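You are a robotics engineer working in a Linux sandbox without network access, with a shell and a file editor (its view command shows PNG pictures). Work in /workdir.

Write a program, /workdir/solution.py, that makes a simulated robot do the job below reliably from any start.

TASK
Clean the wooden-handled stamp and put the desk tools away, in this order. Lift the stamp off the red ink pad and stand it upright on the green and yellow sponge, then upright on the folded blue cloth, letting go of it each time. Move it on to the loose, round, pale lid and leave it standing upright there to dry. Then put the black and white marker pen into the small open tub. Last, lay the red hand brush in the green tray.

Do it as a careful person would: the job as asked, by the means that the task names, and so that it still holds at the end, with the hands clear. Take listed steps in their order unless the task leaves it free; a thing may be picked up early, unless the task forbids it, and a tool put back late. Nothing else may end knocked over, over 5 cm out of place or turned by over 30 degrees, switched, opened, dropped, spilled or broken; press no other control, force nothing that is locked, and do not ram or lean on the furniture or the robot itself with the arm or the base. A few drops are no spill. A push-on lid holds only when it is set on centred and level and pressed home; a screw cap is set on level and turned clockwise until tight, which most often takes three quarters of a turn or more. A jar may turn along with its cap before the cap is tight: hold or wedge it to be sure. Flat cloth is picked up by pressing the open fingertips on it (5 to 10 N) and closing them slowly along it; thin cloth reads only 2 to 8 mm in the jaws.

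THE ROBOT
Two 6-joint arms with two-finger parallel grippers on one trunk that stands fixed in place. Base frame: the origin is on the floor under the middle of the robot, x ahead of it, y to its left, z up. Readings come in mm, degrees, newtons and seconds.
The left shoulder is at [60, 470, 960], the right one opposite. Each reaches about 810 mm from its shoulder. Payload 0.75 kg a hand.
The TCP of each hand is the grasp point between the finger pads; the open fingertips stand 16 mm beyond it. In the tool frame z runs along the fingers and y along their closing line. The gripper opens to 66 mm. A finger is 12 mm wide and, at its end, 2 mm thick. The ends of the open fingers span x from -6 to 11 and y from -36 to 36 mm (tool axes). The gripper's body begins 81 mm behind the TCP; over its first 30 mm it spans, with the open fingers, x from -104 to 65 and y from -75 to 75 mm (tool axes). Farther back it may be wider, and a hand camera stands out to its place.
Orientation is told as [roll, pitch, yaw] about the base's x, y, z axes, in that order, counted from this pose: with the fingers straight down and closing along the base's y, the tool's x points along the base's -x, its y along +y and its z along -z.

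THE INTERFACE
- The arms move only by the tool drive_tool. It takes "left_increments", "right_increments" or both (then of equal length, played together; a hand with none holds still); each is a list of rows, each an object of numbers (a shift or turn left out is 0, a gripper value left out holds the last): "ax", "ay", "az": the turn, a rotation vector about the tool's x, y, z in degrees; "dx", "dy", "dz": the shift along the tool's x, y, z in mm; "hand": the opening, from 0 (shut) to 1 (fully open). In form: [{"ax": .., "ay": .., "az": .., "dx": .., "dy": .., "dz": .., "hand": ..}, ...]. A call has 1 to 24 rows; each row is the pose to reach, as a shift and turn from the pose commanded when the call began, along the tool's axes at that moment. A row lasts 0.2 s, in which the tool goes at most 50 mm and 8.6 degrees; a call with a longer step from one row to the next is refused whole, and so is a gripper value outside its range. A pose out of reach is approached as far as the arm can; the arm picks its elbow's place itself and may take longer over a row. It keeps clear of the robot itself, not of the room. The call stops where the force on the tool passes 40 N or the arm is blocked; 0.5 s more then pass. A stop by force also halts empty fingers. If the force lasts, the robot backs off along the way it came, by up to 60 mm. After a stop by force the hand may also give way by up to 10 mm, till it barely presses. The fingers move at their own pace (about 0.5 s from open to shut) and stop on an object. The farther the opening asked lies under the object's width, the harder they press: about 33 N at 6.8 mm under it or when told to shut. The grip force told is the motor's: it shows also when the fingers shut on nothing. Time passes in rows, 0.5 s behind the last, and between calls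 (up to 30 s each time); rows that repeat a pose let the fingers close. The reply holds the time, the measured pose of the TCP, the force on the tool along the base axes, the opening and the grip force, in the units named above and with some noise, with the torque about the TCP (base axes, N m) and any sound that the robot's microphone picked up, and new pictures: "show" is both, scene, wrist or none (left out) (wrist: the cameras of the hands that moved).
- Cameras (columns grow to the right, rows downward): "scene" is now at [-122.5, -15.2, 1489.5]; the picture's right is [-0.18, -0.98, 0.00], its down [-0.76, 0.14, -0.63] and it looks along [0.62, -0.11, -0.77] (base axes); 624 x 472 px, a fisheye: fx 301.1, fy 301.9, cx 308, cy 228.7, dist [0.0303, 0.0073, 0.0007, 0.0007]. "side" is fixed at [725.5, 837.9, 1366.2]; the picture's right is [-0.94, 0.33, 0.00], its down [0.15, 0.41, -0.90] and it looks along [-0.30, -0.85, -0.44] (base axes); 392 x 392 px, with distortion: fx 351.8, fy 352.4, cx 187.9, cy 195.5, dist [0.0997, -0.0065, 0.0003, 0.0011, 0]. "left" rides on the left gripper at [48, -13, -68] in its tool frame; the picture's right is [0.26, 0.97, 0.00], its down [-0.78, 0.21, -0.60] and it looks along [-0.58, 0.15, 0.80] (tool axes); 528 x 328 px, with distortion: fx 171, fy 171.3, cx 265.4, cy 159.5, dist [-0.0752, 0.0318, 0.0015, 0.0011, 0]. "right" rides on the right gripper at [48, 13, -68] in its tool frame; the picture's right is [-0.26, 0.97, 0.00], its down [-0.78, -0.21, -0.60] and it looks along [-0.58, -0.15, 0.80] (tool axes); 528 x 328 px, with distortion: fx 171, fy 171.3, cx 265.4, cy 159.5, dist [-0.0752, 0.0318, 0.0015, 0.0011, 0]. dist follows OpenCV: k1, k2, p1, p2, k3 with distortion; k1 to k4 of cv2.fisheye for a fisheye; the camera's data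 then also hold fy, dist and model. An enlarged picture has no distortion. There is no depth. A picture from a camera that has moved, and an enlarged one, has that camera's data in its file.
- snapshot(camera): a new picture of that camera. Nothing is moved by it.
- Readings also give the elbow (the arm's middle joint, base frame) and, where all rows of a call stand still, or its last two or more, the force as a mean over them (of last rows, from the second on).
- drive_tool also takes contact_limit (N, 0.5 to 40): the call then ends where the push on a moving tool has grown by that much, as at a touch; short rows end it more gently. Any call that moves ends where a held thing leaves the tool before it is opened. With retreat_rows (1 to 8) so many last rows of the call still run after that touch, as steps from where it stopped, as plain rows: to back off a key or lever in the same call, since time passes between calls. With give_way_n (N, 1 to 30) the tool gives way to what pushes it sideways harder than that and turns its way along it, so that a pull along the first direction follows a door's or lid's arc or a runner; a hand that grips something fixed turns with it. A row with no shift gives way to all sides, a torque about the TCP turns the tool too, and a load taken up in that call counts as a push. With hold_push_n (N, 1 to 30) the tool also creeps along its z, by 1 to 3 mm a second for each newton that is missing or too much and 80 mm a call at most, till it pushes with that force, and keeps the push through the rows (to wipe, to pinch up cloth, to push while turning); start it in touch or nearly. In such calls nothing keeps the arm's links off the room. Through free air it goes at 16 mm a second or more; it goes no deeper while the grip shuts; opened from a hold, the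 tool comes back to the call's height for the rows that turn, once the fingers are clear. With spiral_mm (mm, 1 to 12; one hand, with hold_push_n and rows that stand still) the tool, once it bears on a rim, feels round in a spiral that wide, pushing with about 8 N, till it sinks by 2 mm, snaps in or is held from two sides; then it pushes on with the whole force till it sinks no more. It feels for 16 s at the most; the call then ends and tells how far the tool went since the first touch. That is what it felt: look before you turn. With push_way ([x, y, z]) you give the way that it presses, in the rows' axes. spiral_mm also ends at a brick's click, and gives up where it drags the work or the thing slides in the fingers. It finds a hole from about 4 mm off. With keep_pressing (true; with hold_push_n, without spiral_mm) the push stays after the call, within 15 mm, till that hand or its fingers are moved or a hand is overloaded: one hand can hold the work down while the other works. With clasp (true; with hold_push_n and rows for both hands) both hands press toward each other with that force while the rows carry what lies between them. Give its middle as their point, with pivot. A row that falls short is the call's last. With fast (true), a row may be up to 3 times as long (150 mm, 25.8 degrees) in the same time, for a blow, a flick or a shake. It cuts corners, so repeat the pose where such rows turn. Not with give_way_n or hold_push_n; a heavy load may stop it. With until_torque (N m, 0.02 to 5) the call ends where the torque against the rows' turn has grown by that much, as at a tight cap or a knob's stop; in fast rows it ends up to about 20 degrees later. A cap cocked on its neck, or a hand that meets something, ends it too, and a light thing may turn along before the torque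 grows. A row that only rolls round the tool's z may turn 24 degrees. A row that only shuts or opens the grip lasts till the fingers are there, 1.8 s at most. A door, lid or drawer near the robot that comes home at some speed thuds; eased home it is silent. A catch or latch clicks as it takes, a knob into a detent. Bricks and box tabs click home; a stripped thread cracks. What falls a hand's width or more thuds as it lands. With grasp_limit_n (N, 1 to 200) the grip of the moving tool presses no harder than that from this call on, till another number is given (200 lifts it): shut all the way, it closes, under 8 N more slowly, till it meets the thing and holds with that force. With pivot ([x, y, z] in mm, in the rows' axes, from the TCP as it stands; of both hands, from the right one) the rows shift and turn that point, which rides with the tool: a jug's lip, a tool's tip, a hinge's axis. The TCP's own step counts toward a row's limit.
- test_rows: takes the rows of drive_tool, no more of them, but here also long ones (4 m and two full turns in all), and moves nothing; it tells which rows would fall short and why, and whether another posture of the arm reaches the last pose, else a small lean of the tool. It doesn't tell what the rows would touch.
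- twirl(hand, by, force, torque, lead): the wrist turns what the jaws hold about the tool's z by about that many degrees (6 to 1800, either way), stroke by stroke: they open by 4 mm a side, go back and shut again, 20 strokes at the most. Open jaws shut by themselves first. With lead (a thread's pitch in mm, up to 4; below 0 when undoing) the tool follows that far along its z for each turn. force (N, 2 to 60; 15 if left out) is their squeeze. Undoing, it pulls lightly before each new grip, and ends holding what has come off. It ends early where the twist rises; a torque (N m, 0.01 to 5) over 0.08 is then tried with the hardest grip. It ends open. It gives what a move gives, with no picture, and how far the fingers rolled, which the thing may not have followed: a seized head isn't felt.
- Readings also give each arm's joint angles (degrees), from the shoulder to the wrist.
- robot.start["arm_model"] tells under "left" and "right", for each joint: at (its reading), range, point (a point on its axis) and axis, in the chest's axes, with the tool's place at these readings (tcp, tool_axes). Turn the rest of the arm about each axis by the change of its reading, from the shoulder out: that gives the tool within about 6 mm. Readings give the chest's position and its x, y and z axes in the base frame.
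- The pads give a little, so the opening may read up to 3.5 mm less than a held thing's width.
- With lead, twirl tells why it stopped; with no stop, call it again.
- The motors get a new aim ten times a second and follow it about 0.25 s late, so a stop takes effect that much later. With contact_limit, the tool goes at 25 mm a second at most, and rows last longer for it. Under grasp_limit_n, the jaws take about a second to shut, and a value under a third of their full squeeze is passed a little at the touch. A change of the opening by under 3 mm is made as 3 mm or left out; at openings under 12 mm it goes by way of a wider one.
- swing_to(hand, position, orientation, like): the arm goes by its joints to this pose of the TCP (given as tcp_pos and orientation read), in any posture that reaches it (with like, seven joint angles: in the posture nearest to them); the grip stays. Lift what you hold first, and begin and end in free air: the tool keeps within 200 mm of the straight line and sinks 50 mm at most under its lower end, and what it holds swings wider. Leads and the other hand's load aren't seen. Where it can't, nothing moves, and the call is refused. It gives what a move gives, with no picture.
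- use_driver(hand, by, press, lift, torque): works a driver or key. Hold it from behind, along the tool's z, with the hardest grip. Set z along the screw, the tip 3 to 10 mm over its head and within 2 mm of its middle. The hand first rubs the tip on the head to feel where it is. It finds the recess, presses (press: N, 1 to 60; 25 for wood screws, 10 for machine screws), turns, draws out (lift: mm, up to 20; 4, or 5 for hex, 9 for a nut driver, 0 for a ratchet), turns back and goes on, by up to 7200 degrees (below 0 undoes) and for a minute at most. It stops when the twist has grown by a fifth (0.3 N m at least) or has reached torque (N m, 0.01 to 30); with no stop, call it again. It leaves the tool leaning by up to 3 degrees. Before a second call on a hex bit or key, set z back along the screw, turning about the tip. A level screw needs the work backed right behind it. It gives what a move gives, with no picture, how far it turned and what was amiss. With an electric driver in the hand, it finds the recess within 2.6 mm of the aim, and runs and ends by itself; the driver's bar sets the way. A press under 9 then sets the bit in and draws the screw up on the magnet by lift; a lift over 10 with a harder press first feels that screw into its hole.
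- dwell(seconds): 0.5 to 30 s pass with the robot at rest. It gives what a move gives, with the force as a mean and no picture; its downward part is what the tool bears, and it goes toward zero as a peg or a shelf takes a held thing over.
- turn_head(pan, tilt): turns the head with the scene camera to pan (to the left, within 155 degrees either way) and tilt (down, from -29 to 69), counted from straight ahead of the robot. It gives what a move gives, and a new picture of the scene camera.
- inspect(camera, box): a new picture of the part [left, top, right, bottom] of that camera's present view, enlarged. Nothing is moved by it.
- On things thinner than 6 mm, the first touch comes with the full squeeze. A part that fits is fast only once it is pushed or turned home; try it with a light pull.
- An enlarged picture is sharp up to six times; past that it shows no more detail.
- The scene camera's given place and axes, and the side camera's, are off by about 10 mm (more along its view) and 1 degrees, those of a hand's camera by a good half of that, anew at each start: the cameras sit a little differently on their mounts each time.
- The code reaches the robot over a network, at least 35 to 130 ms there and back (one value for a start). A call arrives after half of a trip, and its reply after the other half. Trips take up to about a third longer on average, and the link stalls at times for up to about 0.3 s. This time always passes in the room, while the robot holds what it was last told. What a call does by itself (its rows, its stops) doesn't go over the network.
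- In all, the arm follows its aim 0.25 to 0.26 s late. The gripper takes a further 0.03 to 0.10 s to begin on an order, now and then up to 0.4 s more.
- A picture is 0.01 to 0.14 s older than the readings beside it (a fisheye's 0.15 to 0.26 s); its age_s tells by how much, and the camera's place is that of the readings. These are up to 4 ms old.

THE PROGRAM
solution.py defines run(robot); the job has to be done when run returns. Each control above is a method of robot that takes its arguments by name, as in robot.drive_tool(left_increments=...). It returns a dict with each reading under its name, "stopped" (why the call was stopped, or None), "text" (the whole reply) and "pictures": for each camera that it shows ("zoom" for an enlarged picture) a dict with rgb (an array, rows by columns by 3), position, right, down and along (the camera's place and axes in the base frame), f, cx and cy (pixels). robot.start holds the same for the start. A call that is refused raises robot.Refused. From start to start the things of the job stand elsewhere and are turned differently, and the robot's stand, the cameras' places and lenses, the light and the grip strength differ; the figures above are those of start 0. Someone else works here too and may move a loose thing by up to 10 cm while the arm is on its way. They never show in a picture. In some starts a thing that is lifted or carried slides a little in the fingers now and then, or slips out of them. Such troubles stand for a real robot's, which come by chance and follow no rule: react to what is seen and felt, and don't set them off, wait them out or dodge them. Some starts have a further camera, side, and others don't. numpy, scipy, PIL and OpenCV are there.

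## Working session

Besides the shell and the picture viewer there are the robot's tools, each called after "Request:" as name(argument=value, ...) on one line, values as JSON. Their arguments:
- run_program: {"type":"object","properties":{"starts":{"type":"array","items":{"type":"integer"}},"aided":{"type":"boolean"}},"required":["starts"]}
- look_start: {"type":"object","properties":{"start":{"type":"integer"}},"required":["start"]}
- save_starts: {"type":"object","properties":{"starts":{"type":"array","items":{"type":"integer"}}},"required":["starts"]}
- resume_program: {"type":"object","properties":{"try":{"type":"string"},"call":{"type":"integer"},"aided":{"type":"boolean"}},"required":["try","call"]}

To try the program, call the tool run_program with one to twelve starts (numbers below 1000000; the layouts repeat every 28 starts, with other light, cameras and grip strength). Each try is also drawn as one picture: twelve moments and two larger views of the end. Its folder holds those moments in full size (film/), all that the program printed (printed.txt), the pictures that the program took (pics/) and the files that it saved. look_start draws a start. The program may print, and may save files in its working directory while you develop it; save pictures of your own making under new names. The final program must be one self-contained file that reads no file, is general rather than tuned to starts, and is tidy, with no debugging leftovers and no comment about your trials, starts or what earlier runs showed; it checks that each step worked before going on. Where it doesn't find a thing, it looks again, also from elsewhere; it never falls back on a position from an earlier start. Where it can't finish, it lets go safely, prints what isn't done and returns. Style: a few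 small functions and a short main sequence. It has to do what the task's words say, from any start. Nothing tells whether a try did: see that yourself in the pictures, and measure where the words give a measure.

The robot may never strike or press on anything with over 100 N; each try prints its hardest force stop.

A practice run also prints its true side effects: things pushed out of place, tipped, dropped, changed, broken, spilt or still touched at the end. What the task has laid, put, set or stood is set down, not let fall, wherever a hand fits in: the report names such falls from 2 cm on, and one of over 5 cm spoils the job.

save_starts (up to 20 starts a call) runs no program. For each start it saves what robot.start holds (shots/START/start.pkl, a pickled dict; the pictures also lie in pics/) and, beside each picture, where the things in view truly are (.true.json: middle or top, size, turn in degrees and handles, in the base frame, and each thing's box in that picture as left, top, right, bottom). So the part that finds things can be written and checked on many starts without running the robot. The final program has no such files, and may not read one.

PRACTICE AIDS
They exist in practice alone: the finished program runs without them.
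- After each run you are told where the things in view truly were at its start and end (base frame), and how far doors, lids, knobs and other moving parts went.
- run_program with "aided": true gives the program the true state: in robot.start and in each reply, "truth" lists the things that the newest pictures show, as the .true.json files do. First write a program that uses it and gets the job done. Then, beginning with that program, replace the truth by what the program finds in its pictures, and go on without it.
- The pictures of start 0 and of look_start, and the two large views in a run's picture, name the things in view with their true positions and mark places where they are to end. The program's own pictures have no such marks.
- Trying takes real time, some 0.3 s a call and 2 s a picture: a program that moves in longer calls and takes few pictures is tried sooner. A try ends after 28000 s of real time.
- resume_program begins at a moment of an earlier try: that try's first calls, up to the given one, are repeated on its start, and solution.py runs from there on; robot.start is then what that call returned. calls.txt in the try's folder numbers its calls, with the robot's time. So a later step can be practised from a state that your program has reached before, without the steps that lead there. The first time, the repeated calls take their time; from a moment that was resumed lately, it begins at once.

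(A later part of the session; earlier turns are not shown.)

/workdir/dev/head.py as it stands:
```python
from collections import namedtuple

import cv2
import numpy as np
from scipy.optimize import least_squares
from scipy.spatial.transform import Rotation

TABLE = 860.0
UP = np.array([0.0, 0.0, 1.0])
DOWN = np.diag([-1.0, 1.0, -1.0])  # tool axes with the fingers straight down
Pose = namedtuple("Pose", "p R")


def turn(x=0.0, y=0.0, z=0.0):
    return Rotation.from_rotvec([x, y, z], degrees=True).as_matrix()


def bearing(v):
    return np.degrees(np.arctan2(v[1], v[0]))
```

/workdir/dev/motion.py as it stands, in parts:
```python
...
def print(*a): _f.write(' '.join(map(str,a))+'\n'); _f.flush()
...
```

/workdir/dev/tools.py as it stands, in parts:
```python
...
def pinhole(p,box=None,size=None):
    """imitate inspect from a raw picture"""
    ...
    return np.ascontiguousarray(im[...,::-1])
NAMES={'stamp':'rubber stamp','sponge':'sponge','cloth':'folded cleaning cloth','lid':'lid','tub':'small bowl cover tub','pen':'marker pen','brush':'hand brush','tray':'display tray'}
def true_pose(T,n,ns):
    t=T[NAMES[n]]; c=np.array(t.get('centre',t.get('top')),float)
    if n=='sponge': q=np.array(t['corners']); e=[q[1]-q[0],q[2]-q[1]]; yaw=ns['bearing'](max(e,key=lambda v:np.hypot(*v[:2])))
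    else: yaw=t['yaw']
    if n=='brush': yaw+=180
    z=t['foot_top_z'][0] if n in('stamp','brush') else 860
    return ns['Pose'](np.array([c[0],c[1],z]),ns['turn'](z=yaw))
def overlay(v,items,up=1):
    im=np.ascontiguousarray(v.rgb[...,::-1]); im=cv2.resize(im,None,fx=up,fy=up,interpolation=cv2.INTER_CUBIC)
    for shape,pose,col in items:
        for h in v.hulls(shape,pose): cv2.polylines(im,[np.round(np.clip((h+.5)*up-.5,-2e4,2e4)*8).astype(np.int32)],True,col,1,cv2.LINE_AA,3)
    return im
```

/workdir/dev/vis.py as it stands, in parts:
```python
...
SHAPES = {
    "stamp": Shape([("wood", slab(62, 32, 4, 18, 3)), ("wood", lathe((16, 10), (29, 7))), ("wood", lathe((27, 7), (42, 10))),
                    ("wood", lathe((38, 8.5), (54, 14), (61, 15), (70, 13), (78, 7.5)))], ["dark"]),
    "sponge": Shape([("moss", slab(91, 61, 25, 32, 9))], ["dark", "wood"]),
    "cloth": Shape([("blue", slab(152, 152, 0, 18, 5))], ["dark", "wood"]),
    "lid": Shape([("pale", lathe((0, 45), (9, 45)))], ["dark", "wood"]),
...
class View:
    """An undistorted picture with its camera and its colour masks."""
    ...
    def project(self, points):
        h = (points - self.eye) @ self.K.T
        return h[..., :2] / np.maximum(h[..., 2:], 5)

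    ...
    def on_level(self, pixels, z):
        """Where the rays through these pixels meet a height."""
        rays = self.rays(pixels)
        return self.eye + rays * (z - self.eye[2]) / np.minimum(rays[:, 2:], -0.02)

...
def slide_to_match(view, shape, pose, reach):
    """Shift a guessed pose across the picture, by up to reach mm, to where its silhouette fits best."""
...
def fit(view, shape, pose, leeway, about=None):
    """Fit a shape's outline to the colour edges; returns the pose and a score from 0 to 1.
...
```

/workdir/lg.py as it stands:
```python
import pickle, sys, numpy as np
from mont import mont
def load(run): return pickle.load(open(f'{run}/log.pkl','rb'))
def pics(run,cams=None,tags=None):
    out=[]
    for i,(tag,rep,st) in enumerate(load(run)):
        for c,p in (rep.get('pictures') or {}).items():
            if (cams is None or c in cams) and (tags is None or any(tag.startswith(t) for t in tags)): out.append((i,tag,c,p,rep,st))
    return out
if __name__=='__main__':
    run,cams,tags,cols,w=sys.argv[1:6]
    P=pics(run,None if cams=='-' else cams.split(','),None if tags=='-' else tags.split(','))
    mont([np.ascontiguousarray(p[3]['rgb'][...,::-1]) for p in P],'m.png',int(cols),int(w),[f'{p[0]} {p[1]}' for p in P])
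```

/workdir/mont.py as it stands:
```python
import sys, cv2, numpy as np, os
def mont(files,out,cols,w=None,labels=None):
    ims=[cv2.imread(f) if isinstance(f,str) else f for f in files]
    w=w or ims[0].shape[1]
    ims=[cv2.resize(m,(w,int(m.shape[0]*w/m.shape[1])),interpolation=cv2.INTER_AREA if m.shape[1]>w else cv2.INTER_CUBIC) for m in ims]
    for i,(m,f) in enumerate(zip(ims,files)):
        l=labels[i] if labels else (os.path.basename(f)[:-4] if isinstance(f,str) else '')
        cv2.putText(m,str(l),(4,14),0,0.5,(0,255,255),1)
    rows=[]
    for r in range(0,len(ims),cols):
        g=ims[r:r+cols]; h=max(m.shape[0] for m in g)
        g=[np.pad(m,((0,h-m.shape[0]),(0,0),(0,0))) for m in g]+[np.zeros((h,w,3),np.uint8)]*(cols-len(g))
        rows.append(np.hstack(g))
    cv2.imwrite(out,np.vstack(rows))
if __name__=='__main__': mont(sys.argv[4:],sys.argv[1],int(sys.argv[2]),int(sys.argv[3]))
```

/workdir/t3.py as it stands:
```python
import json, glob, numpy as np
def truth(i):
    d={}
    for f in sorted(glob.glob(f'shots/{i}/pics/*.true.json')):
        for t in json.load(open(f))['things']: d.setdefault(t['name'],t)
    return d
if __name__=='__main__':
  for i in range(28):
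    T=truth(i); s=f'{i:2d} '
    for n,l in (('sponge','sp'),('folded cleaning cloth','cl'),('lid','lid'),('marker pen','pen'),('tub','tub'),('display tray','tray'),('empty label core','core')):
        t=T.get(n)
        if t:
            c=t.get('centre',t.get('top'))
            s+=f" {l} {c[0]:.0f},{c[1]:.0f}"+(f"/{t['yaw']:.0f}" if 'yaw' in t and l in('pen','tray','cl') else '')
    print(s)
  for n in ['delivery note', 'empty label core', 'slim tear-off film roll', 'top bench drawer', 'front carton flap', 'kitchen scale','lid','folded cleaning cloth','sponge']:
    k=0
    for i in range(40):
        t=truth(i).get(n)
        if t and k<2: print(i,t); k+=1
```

View /workdir/start0/pics/000_scene.png

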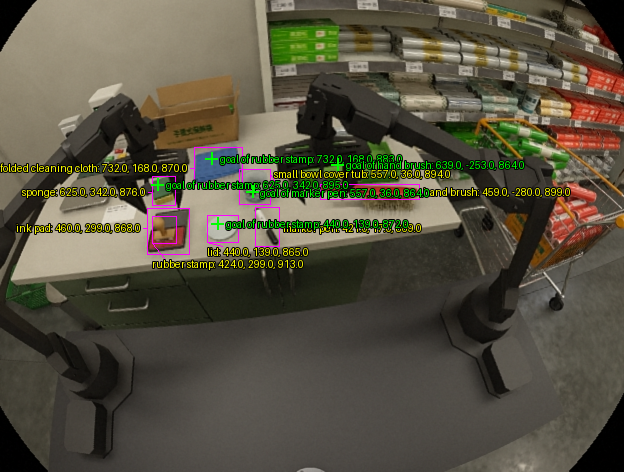

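```bash
cd /workdir && python3 lg.py runs/007_start6 left stamp70,stamp30,stamp0,stampheld,lifted,carried,hover,down,left 6 330 && cat runs/007_start6/dbg.txt | head -60
```

```text
park       r t=6.1 [  13.9 -733.8 1147.7] e [ -1.   -7.7 -12.3] [ 2.1 -0.7 -0.2] F [-1.6, -12.3, 8.9] gap 65.9 J [-100  -14   88    0  108    0]
park       l t=9.8 [ 305.   538.3 1153. ] e [ 3.5  3.6 -7. ] [-1.4  0.5  0.3] F [11.0, 1.6, 6.3] gap 65.9 J [-16 -17  90   1 108  -1]
== stamp to sponge tilt 30 [296. 299. 953.]
over       l t=15.1 [ 221.   209.6 1053.2] e [-2.4 -0.  -2.4] [ 1.5 -0.3 -0.2] F [7.6, -9.9, 6.6] gap 65.9 J [ 59 -28 123  -2  56   1]
look       l t=16.2 [ 222.3  211.1 1001.9] e [-1.1  1.5  6.3] [-0.8 -0.8 -0.4] F [-2.4, -0.8, 7.5] gap 65.9 J [ 58 -28 133   0  43   0]
look       l t=17.2 [223.3 210.1 995. ] e [-0.1  0.5 -0.6] [-0.3 -0.1  0.2] F [-0.6, 1.9, 5.8] gap 65.9 J [ 58 -27 134   0  43   0]
look       l t=18.4 [234.3 191.2 962.6] e [ 0.3 -1.5  1.6] [-0.1  0.   0.3] F [1.0, -1.0, 7.1] gap 65.9 J [ 58 -19 134   0  35   1]
in         l t=19.4 [238.6 184.  943.8] e [-0.7 -0.2  0.1] [ 0.   0.1 -0.3] F [-0.7, -1.4, 7.8] gap 65.9 J [ 58 -16 135   0  31   0]
in         l t=20.3 [242.  179.7 933.4] e [ 0.  -0.3 -1.6] [ 0.1  0.2 -0.3] F [-0.4, -0.2, 7.4] gap 65.9 J [ 58 -13 135   0  28  -1]
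   truth rubber stamp [242.0, 180.0, 913.0] -90.0 0 [[242.0, 180.0, 935.0]]
grip 0 gap 27.7 force 32.9 [242.6 179.5 933.3]
   truth rubber stamp [242.0, 179.0, 913.0] -90.0 0 [[242.0, 179.0, 935.0]]
lift       l t=23.1 [ 241.   181.9 1001.2] e [ -1.6   2.4 -13.8] [1.9 0.9 0.3] F [1.0, -1.0, -9.7] gap 27.7 J [ 58 -19 126  -1  46   1]
   truth rubber stamp [240.0, 183.0, 981.0] -89.0 1 [[240.0, 182.0, 1003.0]]
carry      l t=24.9 [ 297.8  293.6 1018.8] e [ 1.8 -5.4  3.8] [-1.2 -0.2 -0.2] F [9.3, -7.9, 0.8] gap 27.7 J [ 36 -30 132   1  48   0]
   truth rubber stamp [297.0, 294.0, 1000.0] -68.0 2 [[297.0, 294.0, 1022.0]]
hover      l t=26.1 [294.4 300.8 993.7] e [-1.6  1.8  5.7] [-0.4 -0.5  0.2] F [3.5, -2.0, 6.6] gap 27.7 J [ 36 -30 137   0  43   0]
hover      l t=27.0 [295.8 299.9 989.7] e [-0.2  0.9  1.7] [-0.2 -0.2  0.2] F [-1.4, 1.2, 6.3] gap 27.7 J [ 36 -30 137   0  43   0]
   truth rubber stamp [295.0, 300.0, 970.0] -67.0 1 [[295.0, 300.0, 992.0]]
low        l t=28.1 [296.5 298.4 968.6] e [ 0.5 -0.6  0.6] [-0.1 -0.1 -0.4] F [-0.3, -1.5, 7.3] gap 27.7 J [ 36 -28 139   0  38  -1]
   STOP stopped in row 10 (left hand): the force on the tool changed by as much as was asked; the commanded pose now lies on the row's line, as far along as the tool got
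touch      l t=30.6 [299.6 297.4 948.4] e [ 3.1 -1.  14.8] [-0.2 -1.  -0.1] F [-1.4, 3.2, -3.6] gap 27.7 J [ 36 -25 142   0  32  -1]
   truth rubber stamp [299.0, 297.0, 929.0] -68.0 2 [[299.0, 297.0, 951.0]]
grip 66 gap 65.7 force 0.0 [299.7 297.8 948.5]
off        l t=33.6 [ 277.9  313.3 1004.7] e [-1.6  0.8 -7.1] [0.2 1.2 0.2] F [1.0, -3.3, -9.2] gap 65.7 J [ 35 -35 136   1  49  -1]
   truth rubber stamp [303.0, 299.0, 931.0] -70.0 0 [[303.0, 299.0, 953.0]]
   truth sponge [296.0, 299.0, 876.0] None None None
== stamp to folded cleaning cloth tilt 30 [486. 140. 941.]
over       l t=35.0 [ 274.1  320.2 1073.7] e [-0.3  1.1  0.1] [0.  0.3 0. ] F [2.5, -0.8, -9.0] gap 65.7 J [ 35 -38 125   0  63   0]
look       l t=36.3 [ 275.4  317.3 1024.3] e [ 1.  -1.8 10.7] [-0.9 -1.3 -0.1] F [0.5, 1.9, 8.2] gap 65.7 J [ 36 -38 135   0  51   0]
look       l t=37.3 [ 274.4  318.2 1014.4] e [ 0.  -0.9  0.8] [-0.1 -0.3  0.1] F [-1.5, -1.1, 8.1] gap 65.7 J [ 36 -37 136   0  50   0]
look       l t=38.5 [290.4 308.  979. ] e [-0.3  0.4  0. ] [-0.  -0.2  0.1] F [-1.7, -0.8, 7.5] gap 65.7 J [ 35 -31 140   0  41   0]
in         l t=39.5 [298.1 303.  960.8] e [-0.8  1.1 -0.9] [0.3 0.6 0.1] F [-2.6, -0.9, 6.3] gap 65.7 J [ 35 -27 140   0  37   0]
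in         l t=40.4 [304.1 298.2 954.3] e [ 1.1 -0.8  1.3] [-0.3 -0.  -0. ] F [0.4, 0.3, 8.6] gap 65.7 J [ 35 -25 141   0  34   0]
   truth rubber stamp [303.0, 299.0, 931.0] -70.0 0 [[303.0, 299.0, 953.0]]
grip 0 gap 28.7 force 34.2 [304.5 298.2 953.4]
   truth rubber stamp [303.0, 299.0, 930.0] -70.0 1 [[303.0, 299.0, 952.0]]
lift       l t=43.2 [ 303.1  298.8 1002.2] e [ -1.4   0.6 -12.8] [0.9 1.4 0.1] F [2.1, -1.3, -10.9] gap 28.9 J [ 35 -28 132   0  47   0]
   truth rubber stamp [301.0, 300.0, 980.0] -70.0 2 [[301.0, 300.0, 1002.0]]
carry      l t=45.8 [ 486.6  139.6 1026.7] e [ 0.6 -0.4 11.7] [-0.5 -0.5  0. ] F [-14.9, 12.2, -7.6] gap 28.9 J [38 16 80  0 53  0]
   truth rubber stamp [484.0, 140.0, 1003.0] -73.0 1 [[484.0, 140.0, 1025.0]]
hover      l t=47.0 [488.1 138.  981.8] e [ 2.1 -2.   5.8] [-0.2 -0.4 -0.3] F [3.3, -2.6, 6.3] gap 28.7 J [38 18 86  0 46  0]
hover      l t=48.0 [485.7 139.9 976.3] e [-0.3 -0.1  0.3] [0.2 0.1 0.1] F [3.4, -1.6, 5.5] gap 28.7 J [38 18 87  0 45  0]
   truth rubber stamp [483.0, 141.0, 952.0] -73.0 1 [[483.0, 140.0, 974.0]]
low        l t=49.0 [484.9 140.4 956.5] e [-1.1  0.4  0.5] [-0.1 -0.3  0. ] F [2.2, -2.4, 6.0] gap 28.7 J [38 19 90  0 41  0]
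   STOP stopped in row 7 (left hand): the force on the tool changed by as much as was asked; the commanded pose now lies on the row's line, as far along as the tool got
touch      l t=51.0 [485.3 140.1 943.8] e [ 0.4 -0.3 22.3] [-0.3  0.1  0.2] F [-6.1, 4.2, -3.3] gap 28.7 J [38 20 91  0 39  0]
   truth rubber stamp [483.0, 140.0, 919.0] -73.0 0 [[483.0, 140.0, 941.0]]
grip 66 gap 65.7 force 0.1 [482.9 142.3 942.8]
off        l t=53.5 [464.8 157.  993.1] e [  1.7  -0.6 -13. ] [ 0.7  1.1 -0.4] F [3.6, -4.1, -6.7] gap 65.7 J [38 13 91  0 48 -1]
   truth rubber stamp [483.0, 141.0, 919.0] -73.0 0 [[483.0, 141.0, 941.0]]
   truth folded cleaning cloth [486.0, 140.0, 870.0] -51.0 0 None
== stamp to lid tilt 30 [258.  20. 930.]
over       l t=54.9 [ 454.7  163.9 1063. ] e [-0.7  1.4  1.4] [0.2 0.3 0.1] F [0.5, 0.4, -10.1] gap 65.7 J [38  8 84  0 58  0]
look       l t=56.3 [ 456.8  161.7 1023. ] e [ 1.4 -0.8 21.4] [-1.4 -1.8  0.1] F [4.2, -2.9, 7.1] gap 65.7 J [38  8 93  0 47  0]
look       l t=57.2 [ 456.2  161.8 1003.9] e [ 0.8 -0.7  2.3] [-0.3 -0.4 -0. ] F [0.7, 0.6, 4.2] gap 65.7 J [38 10 94  0 46  0]
look       l t=58.4 [466.7 151.7 961.3] e [-4.5  1.5 -5.7] [ 0.6  0.7 -0. ] F [-9.3, 7.6, 0.9] gap 65.7 J [38 15 94  0 42  0]
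look       l t=59.4 [470.  149.  964.7] e [-1.2 -1.2 -2.3] [-0.1  0.1 -0.1] F [-9.4, 5.7, -1.2] gap 65.7 J [38 15 93  0 41  0]
in         l t=60.4 [477.9 143.8 949.4] e [-1.2 -0.3 -0.3] [-0.1  0.2 -0.1] F [-14.2, 9.3, -0.1] gap 65.7 J [38 18 92  0 40  0]
in         l t=61.3 [484.3 141.8 941.6] e [1.3 0.8 0.6] [ 0.4 -0.1  0.3] F [-13.0, 10.6, 0.3] gap 65.7 J [38 20 91 -1 39  1]
```

View /workdir/m.png

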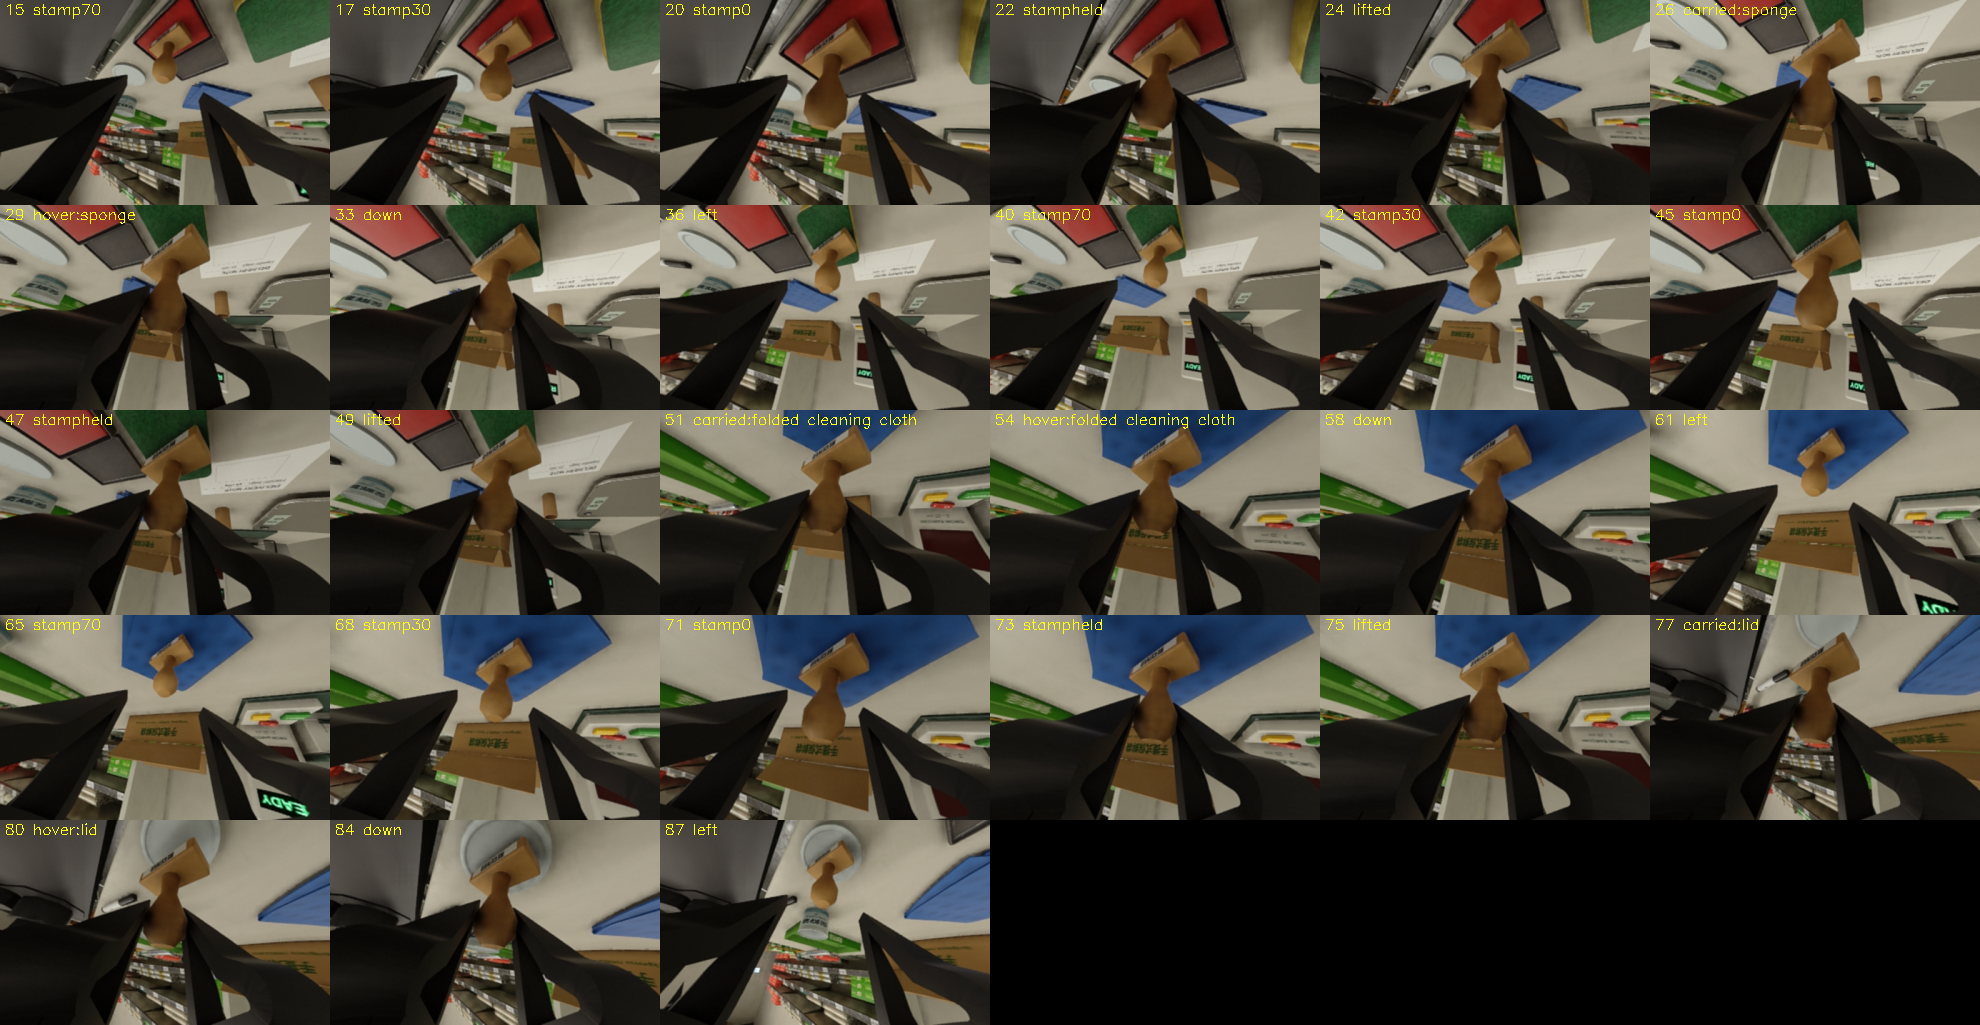

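```bash
cd /workdir/dev && cat > t_shape.py <<'EOF'
from tools import *
exec(open('/workdir/dev/head.py').read()+open('/workdir/dev/vis.py').read())
ims=[]
for r,want in ((6,(17,71,68)),(0,(None,))):
  L=load(f'/workdir/runs/007_start{r}'); T={}
  for i,(tag,rep,st) in enumerate(L):
    for t in rep.get('truth',[]): T[t['name']]=t if 'centre' in t or t['name'] not in T else T[t['name']]
    if tag=='survey:rubber stamp' or (i in want) or (r==0 and tag=='stamp30'):
        p=list(rep['pictures'].values())[0]; scene='zoom' in rep['pictures']
        v=View(pinhole(p,[150,0,380,230],528)); sh=SHAPES['stamp']; P=true_pose(T,'stamp',globals())
        mid,px=slide_to_match(v,sh,P,50); Q=Pose(P.p+v.on_level(px,mid[2])[0]-mid,P.R)
        Q,s=fit(v,sh,Q,[20,20,.01,.01,.01,10] if scene else [10,10,10,5,5,10],about=Q.p+[0,0,50])
        print(r,tag,np.round(Q.p-P.p,1),round(s,2))
        up=3 if scene else 2
        im=overlay(v,[(sh,Q,(0,255,0))],up); u=(v.project(Q.p+[0,0,40])*up).astype(int); w=300
        im=np.pad(im,((w,w),(w,w),(0,0))); ims.append(im[u[1]:u[1]+2*w,u[0]:u[0]+2*w].copy())
mont(ims,'/workdir/m.png',4,480,['']*len(ims))
EOF
python3 t_shape.py
```

```text
6 survey:rubber stamp [ 7.2 -4.1  0. ] 0.62
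6 stamp30 [-0.7 -1.   4.9] 0.71
6 stamp30 [ 7.  -1.3  8. ] 0.57
6 stamp0 [ 4.2  0.1 12.4] 0.52
0 survey:rubber stamp [-11.3 -11.4   0. ] 0.74
0 stamp30 [-3.1  5.1 13. ] 0.83
0 stamp30 [40.3 33.   7.2] 0.2
0 stamp30 [1352.7  -92.8  195.1] 0.0
```

View /workdir/m.png

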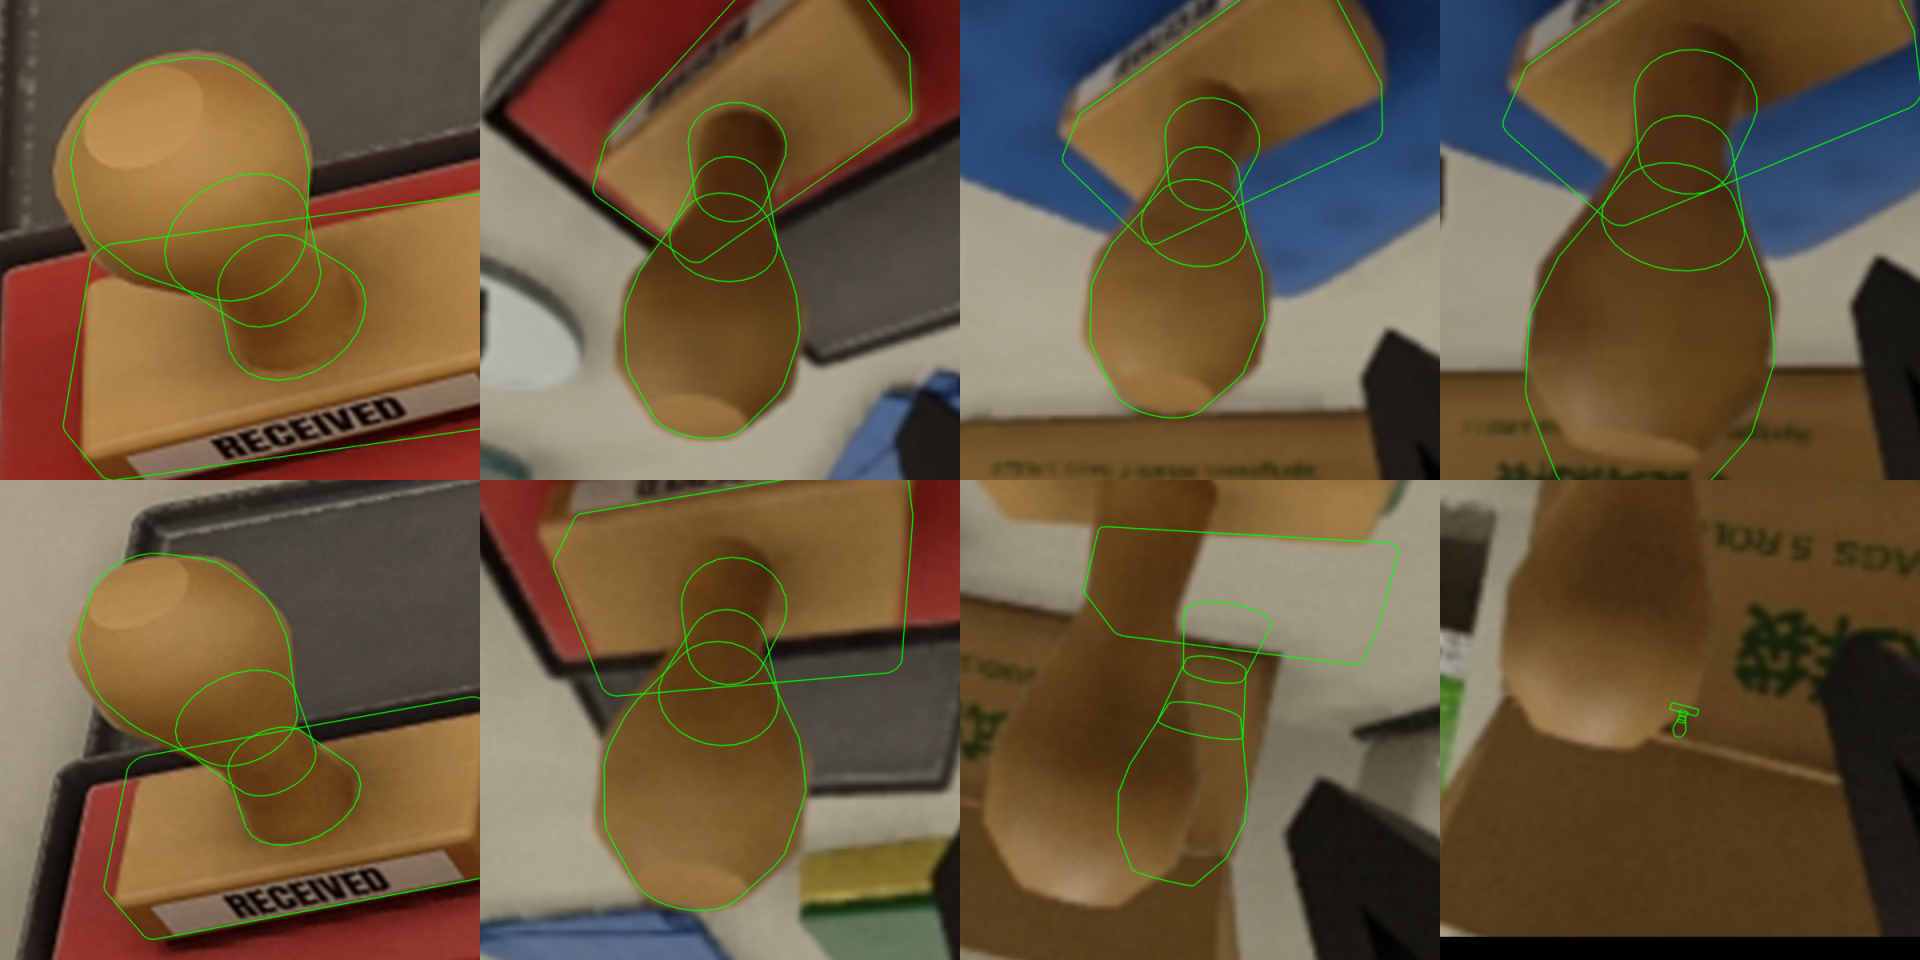

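```bash
cd /workdir && cat > dev/t_plan.py <<'EOF'
import sys; sys.path.insert(0,'/workdir/dev')
from tools import *
from t3 import truth
exec(open('/workdir/dev/head.py').read()+open('/workdir/dev/vis.py').read())
ims=[]
for i in range(28):
    T=truth(i); im=np.full((330,480,3),235,np.uint8)
    if 'small bowl cover tub' not in T and 'tub' in T: T['small bowl cover tub']=T['tub']
    px=lambda P:np.c_[(480-P[:,1])*0.38,(900-P[:,0])*0.38]
    for n,c in dict(tray=(0,200,0),cloth=(255,100,0),sponge=(0,120,0),lid=(200,200,0),tub=(150,120,0),pen=(0,0,0),brush=(0,0,255),stamp=(0,130,200)).items():
        if NAMES[n] not in T: continue
        try: P=true_pose(T,n,globals())
        except Exception as e:
            t=T[NAMES[n]]; q=t.get('centre',t.get('top')); P=Pose(np.array([q[0],q[1],860.]),turn(z=(t.get('yaw') or 0)+180*(n=='brush')))
        for col,pts in SHAPES[n].parts:
            h=cv2.convexHull(px(pts@P.R.T+P.p).astype(np.float32))
            cv2.polylines(im,[np.round(h*8).astype(np.int32)],True,c,1,cv2.LINE_AA,3)
            if n=='pen' and col=='dark': cv2.fillPoly(im,[np.round(h*8).astype(np.int32)],c,cv2.LINE_AA,3)
    for y in(470,-470): cv2.circle(im,tuple(px(np.array([[60,y]]))[0].astype(int).tolist()),4,(0,0,0),-1)
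    cv2.putText(im,str(i),(200,20),0,0.7,(0,0,0),2); im[0]=0; im[:,0]=0
    ims.append(im)
mont(ims,'/workdir/m.png',5,400,['']*len(ims))
EOF
python3 dev/t_plan.py
```

```text
(no output)
```

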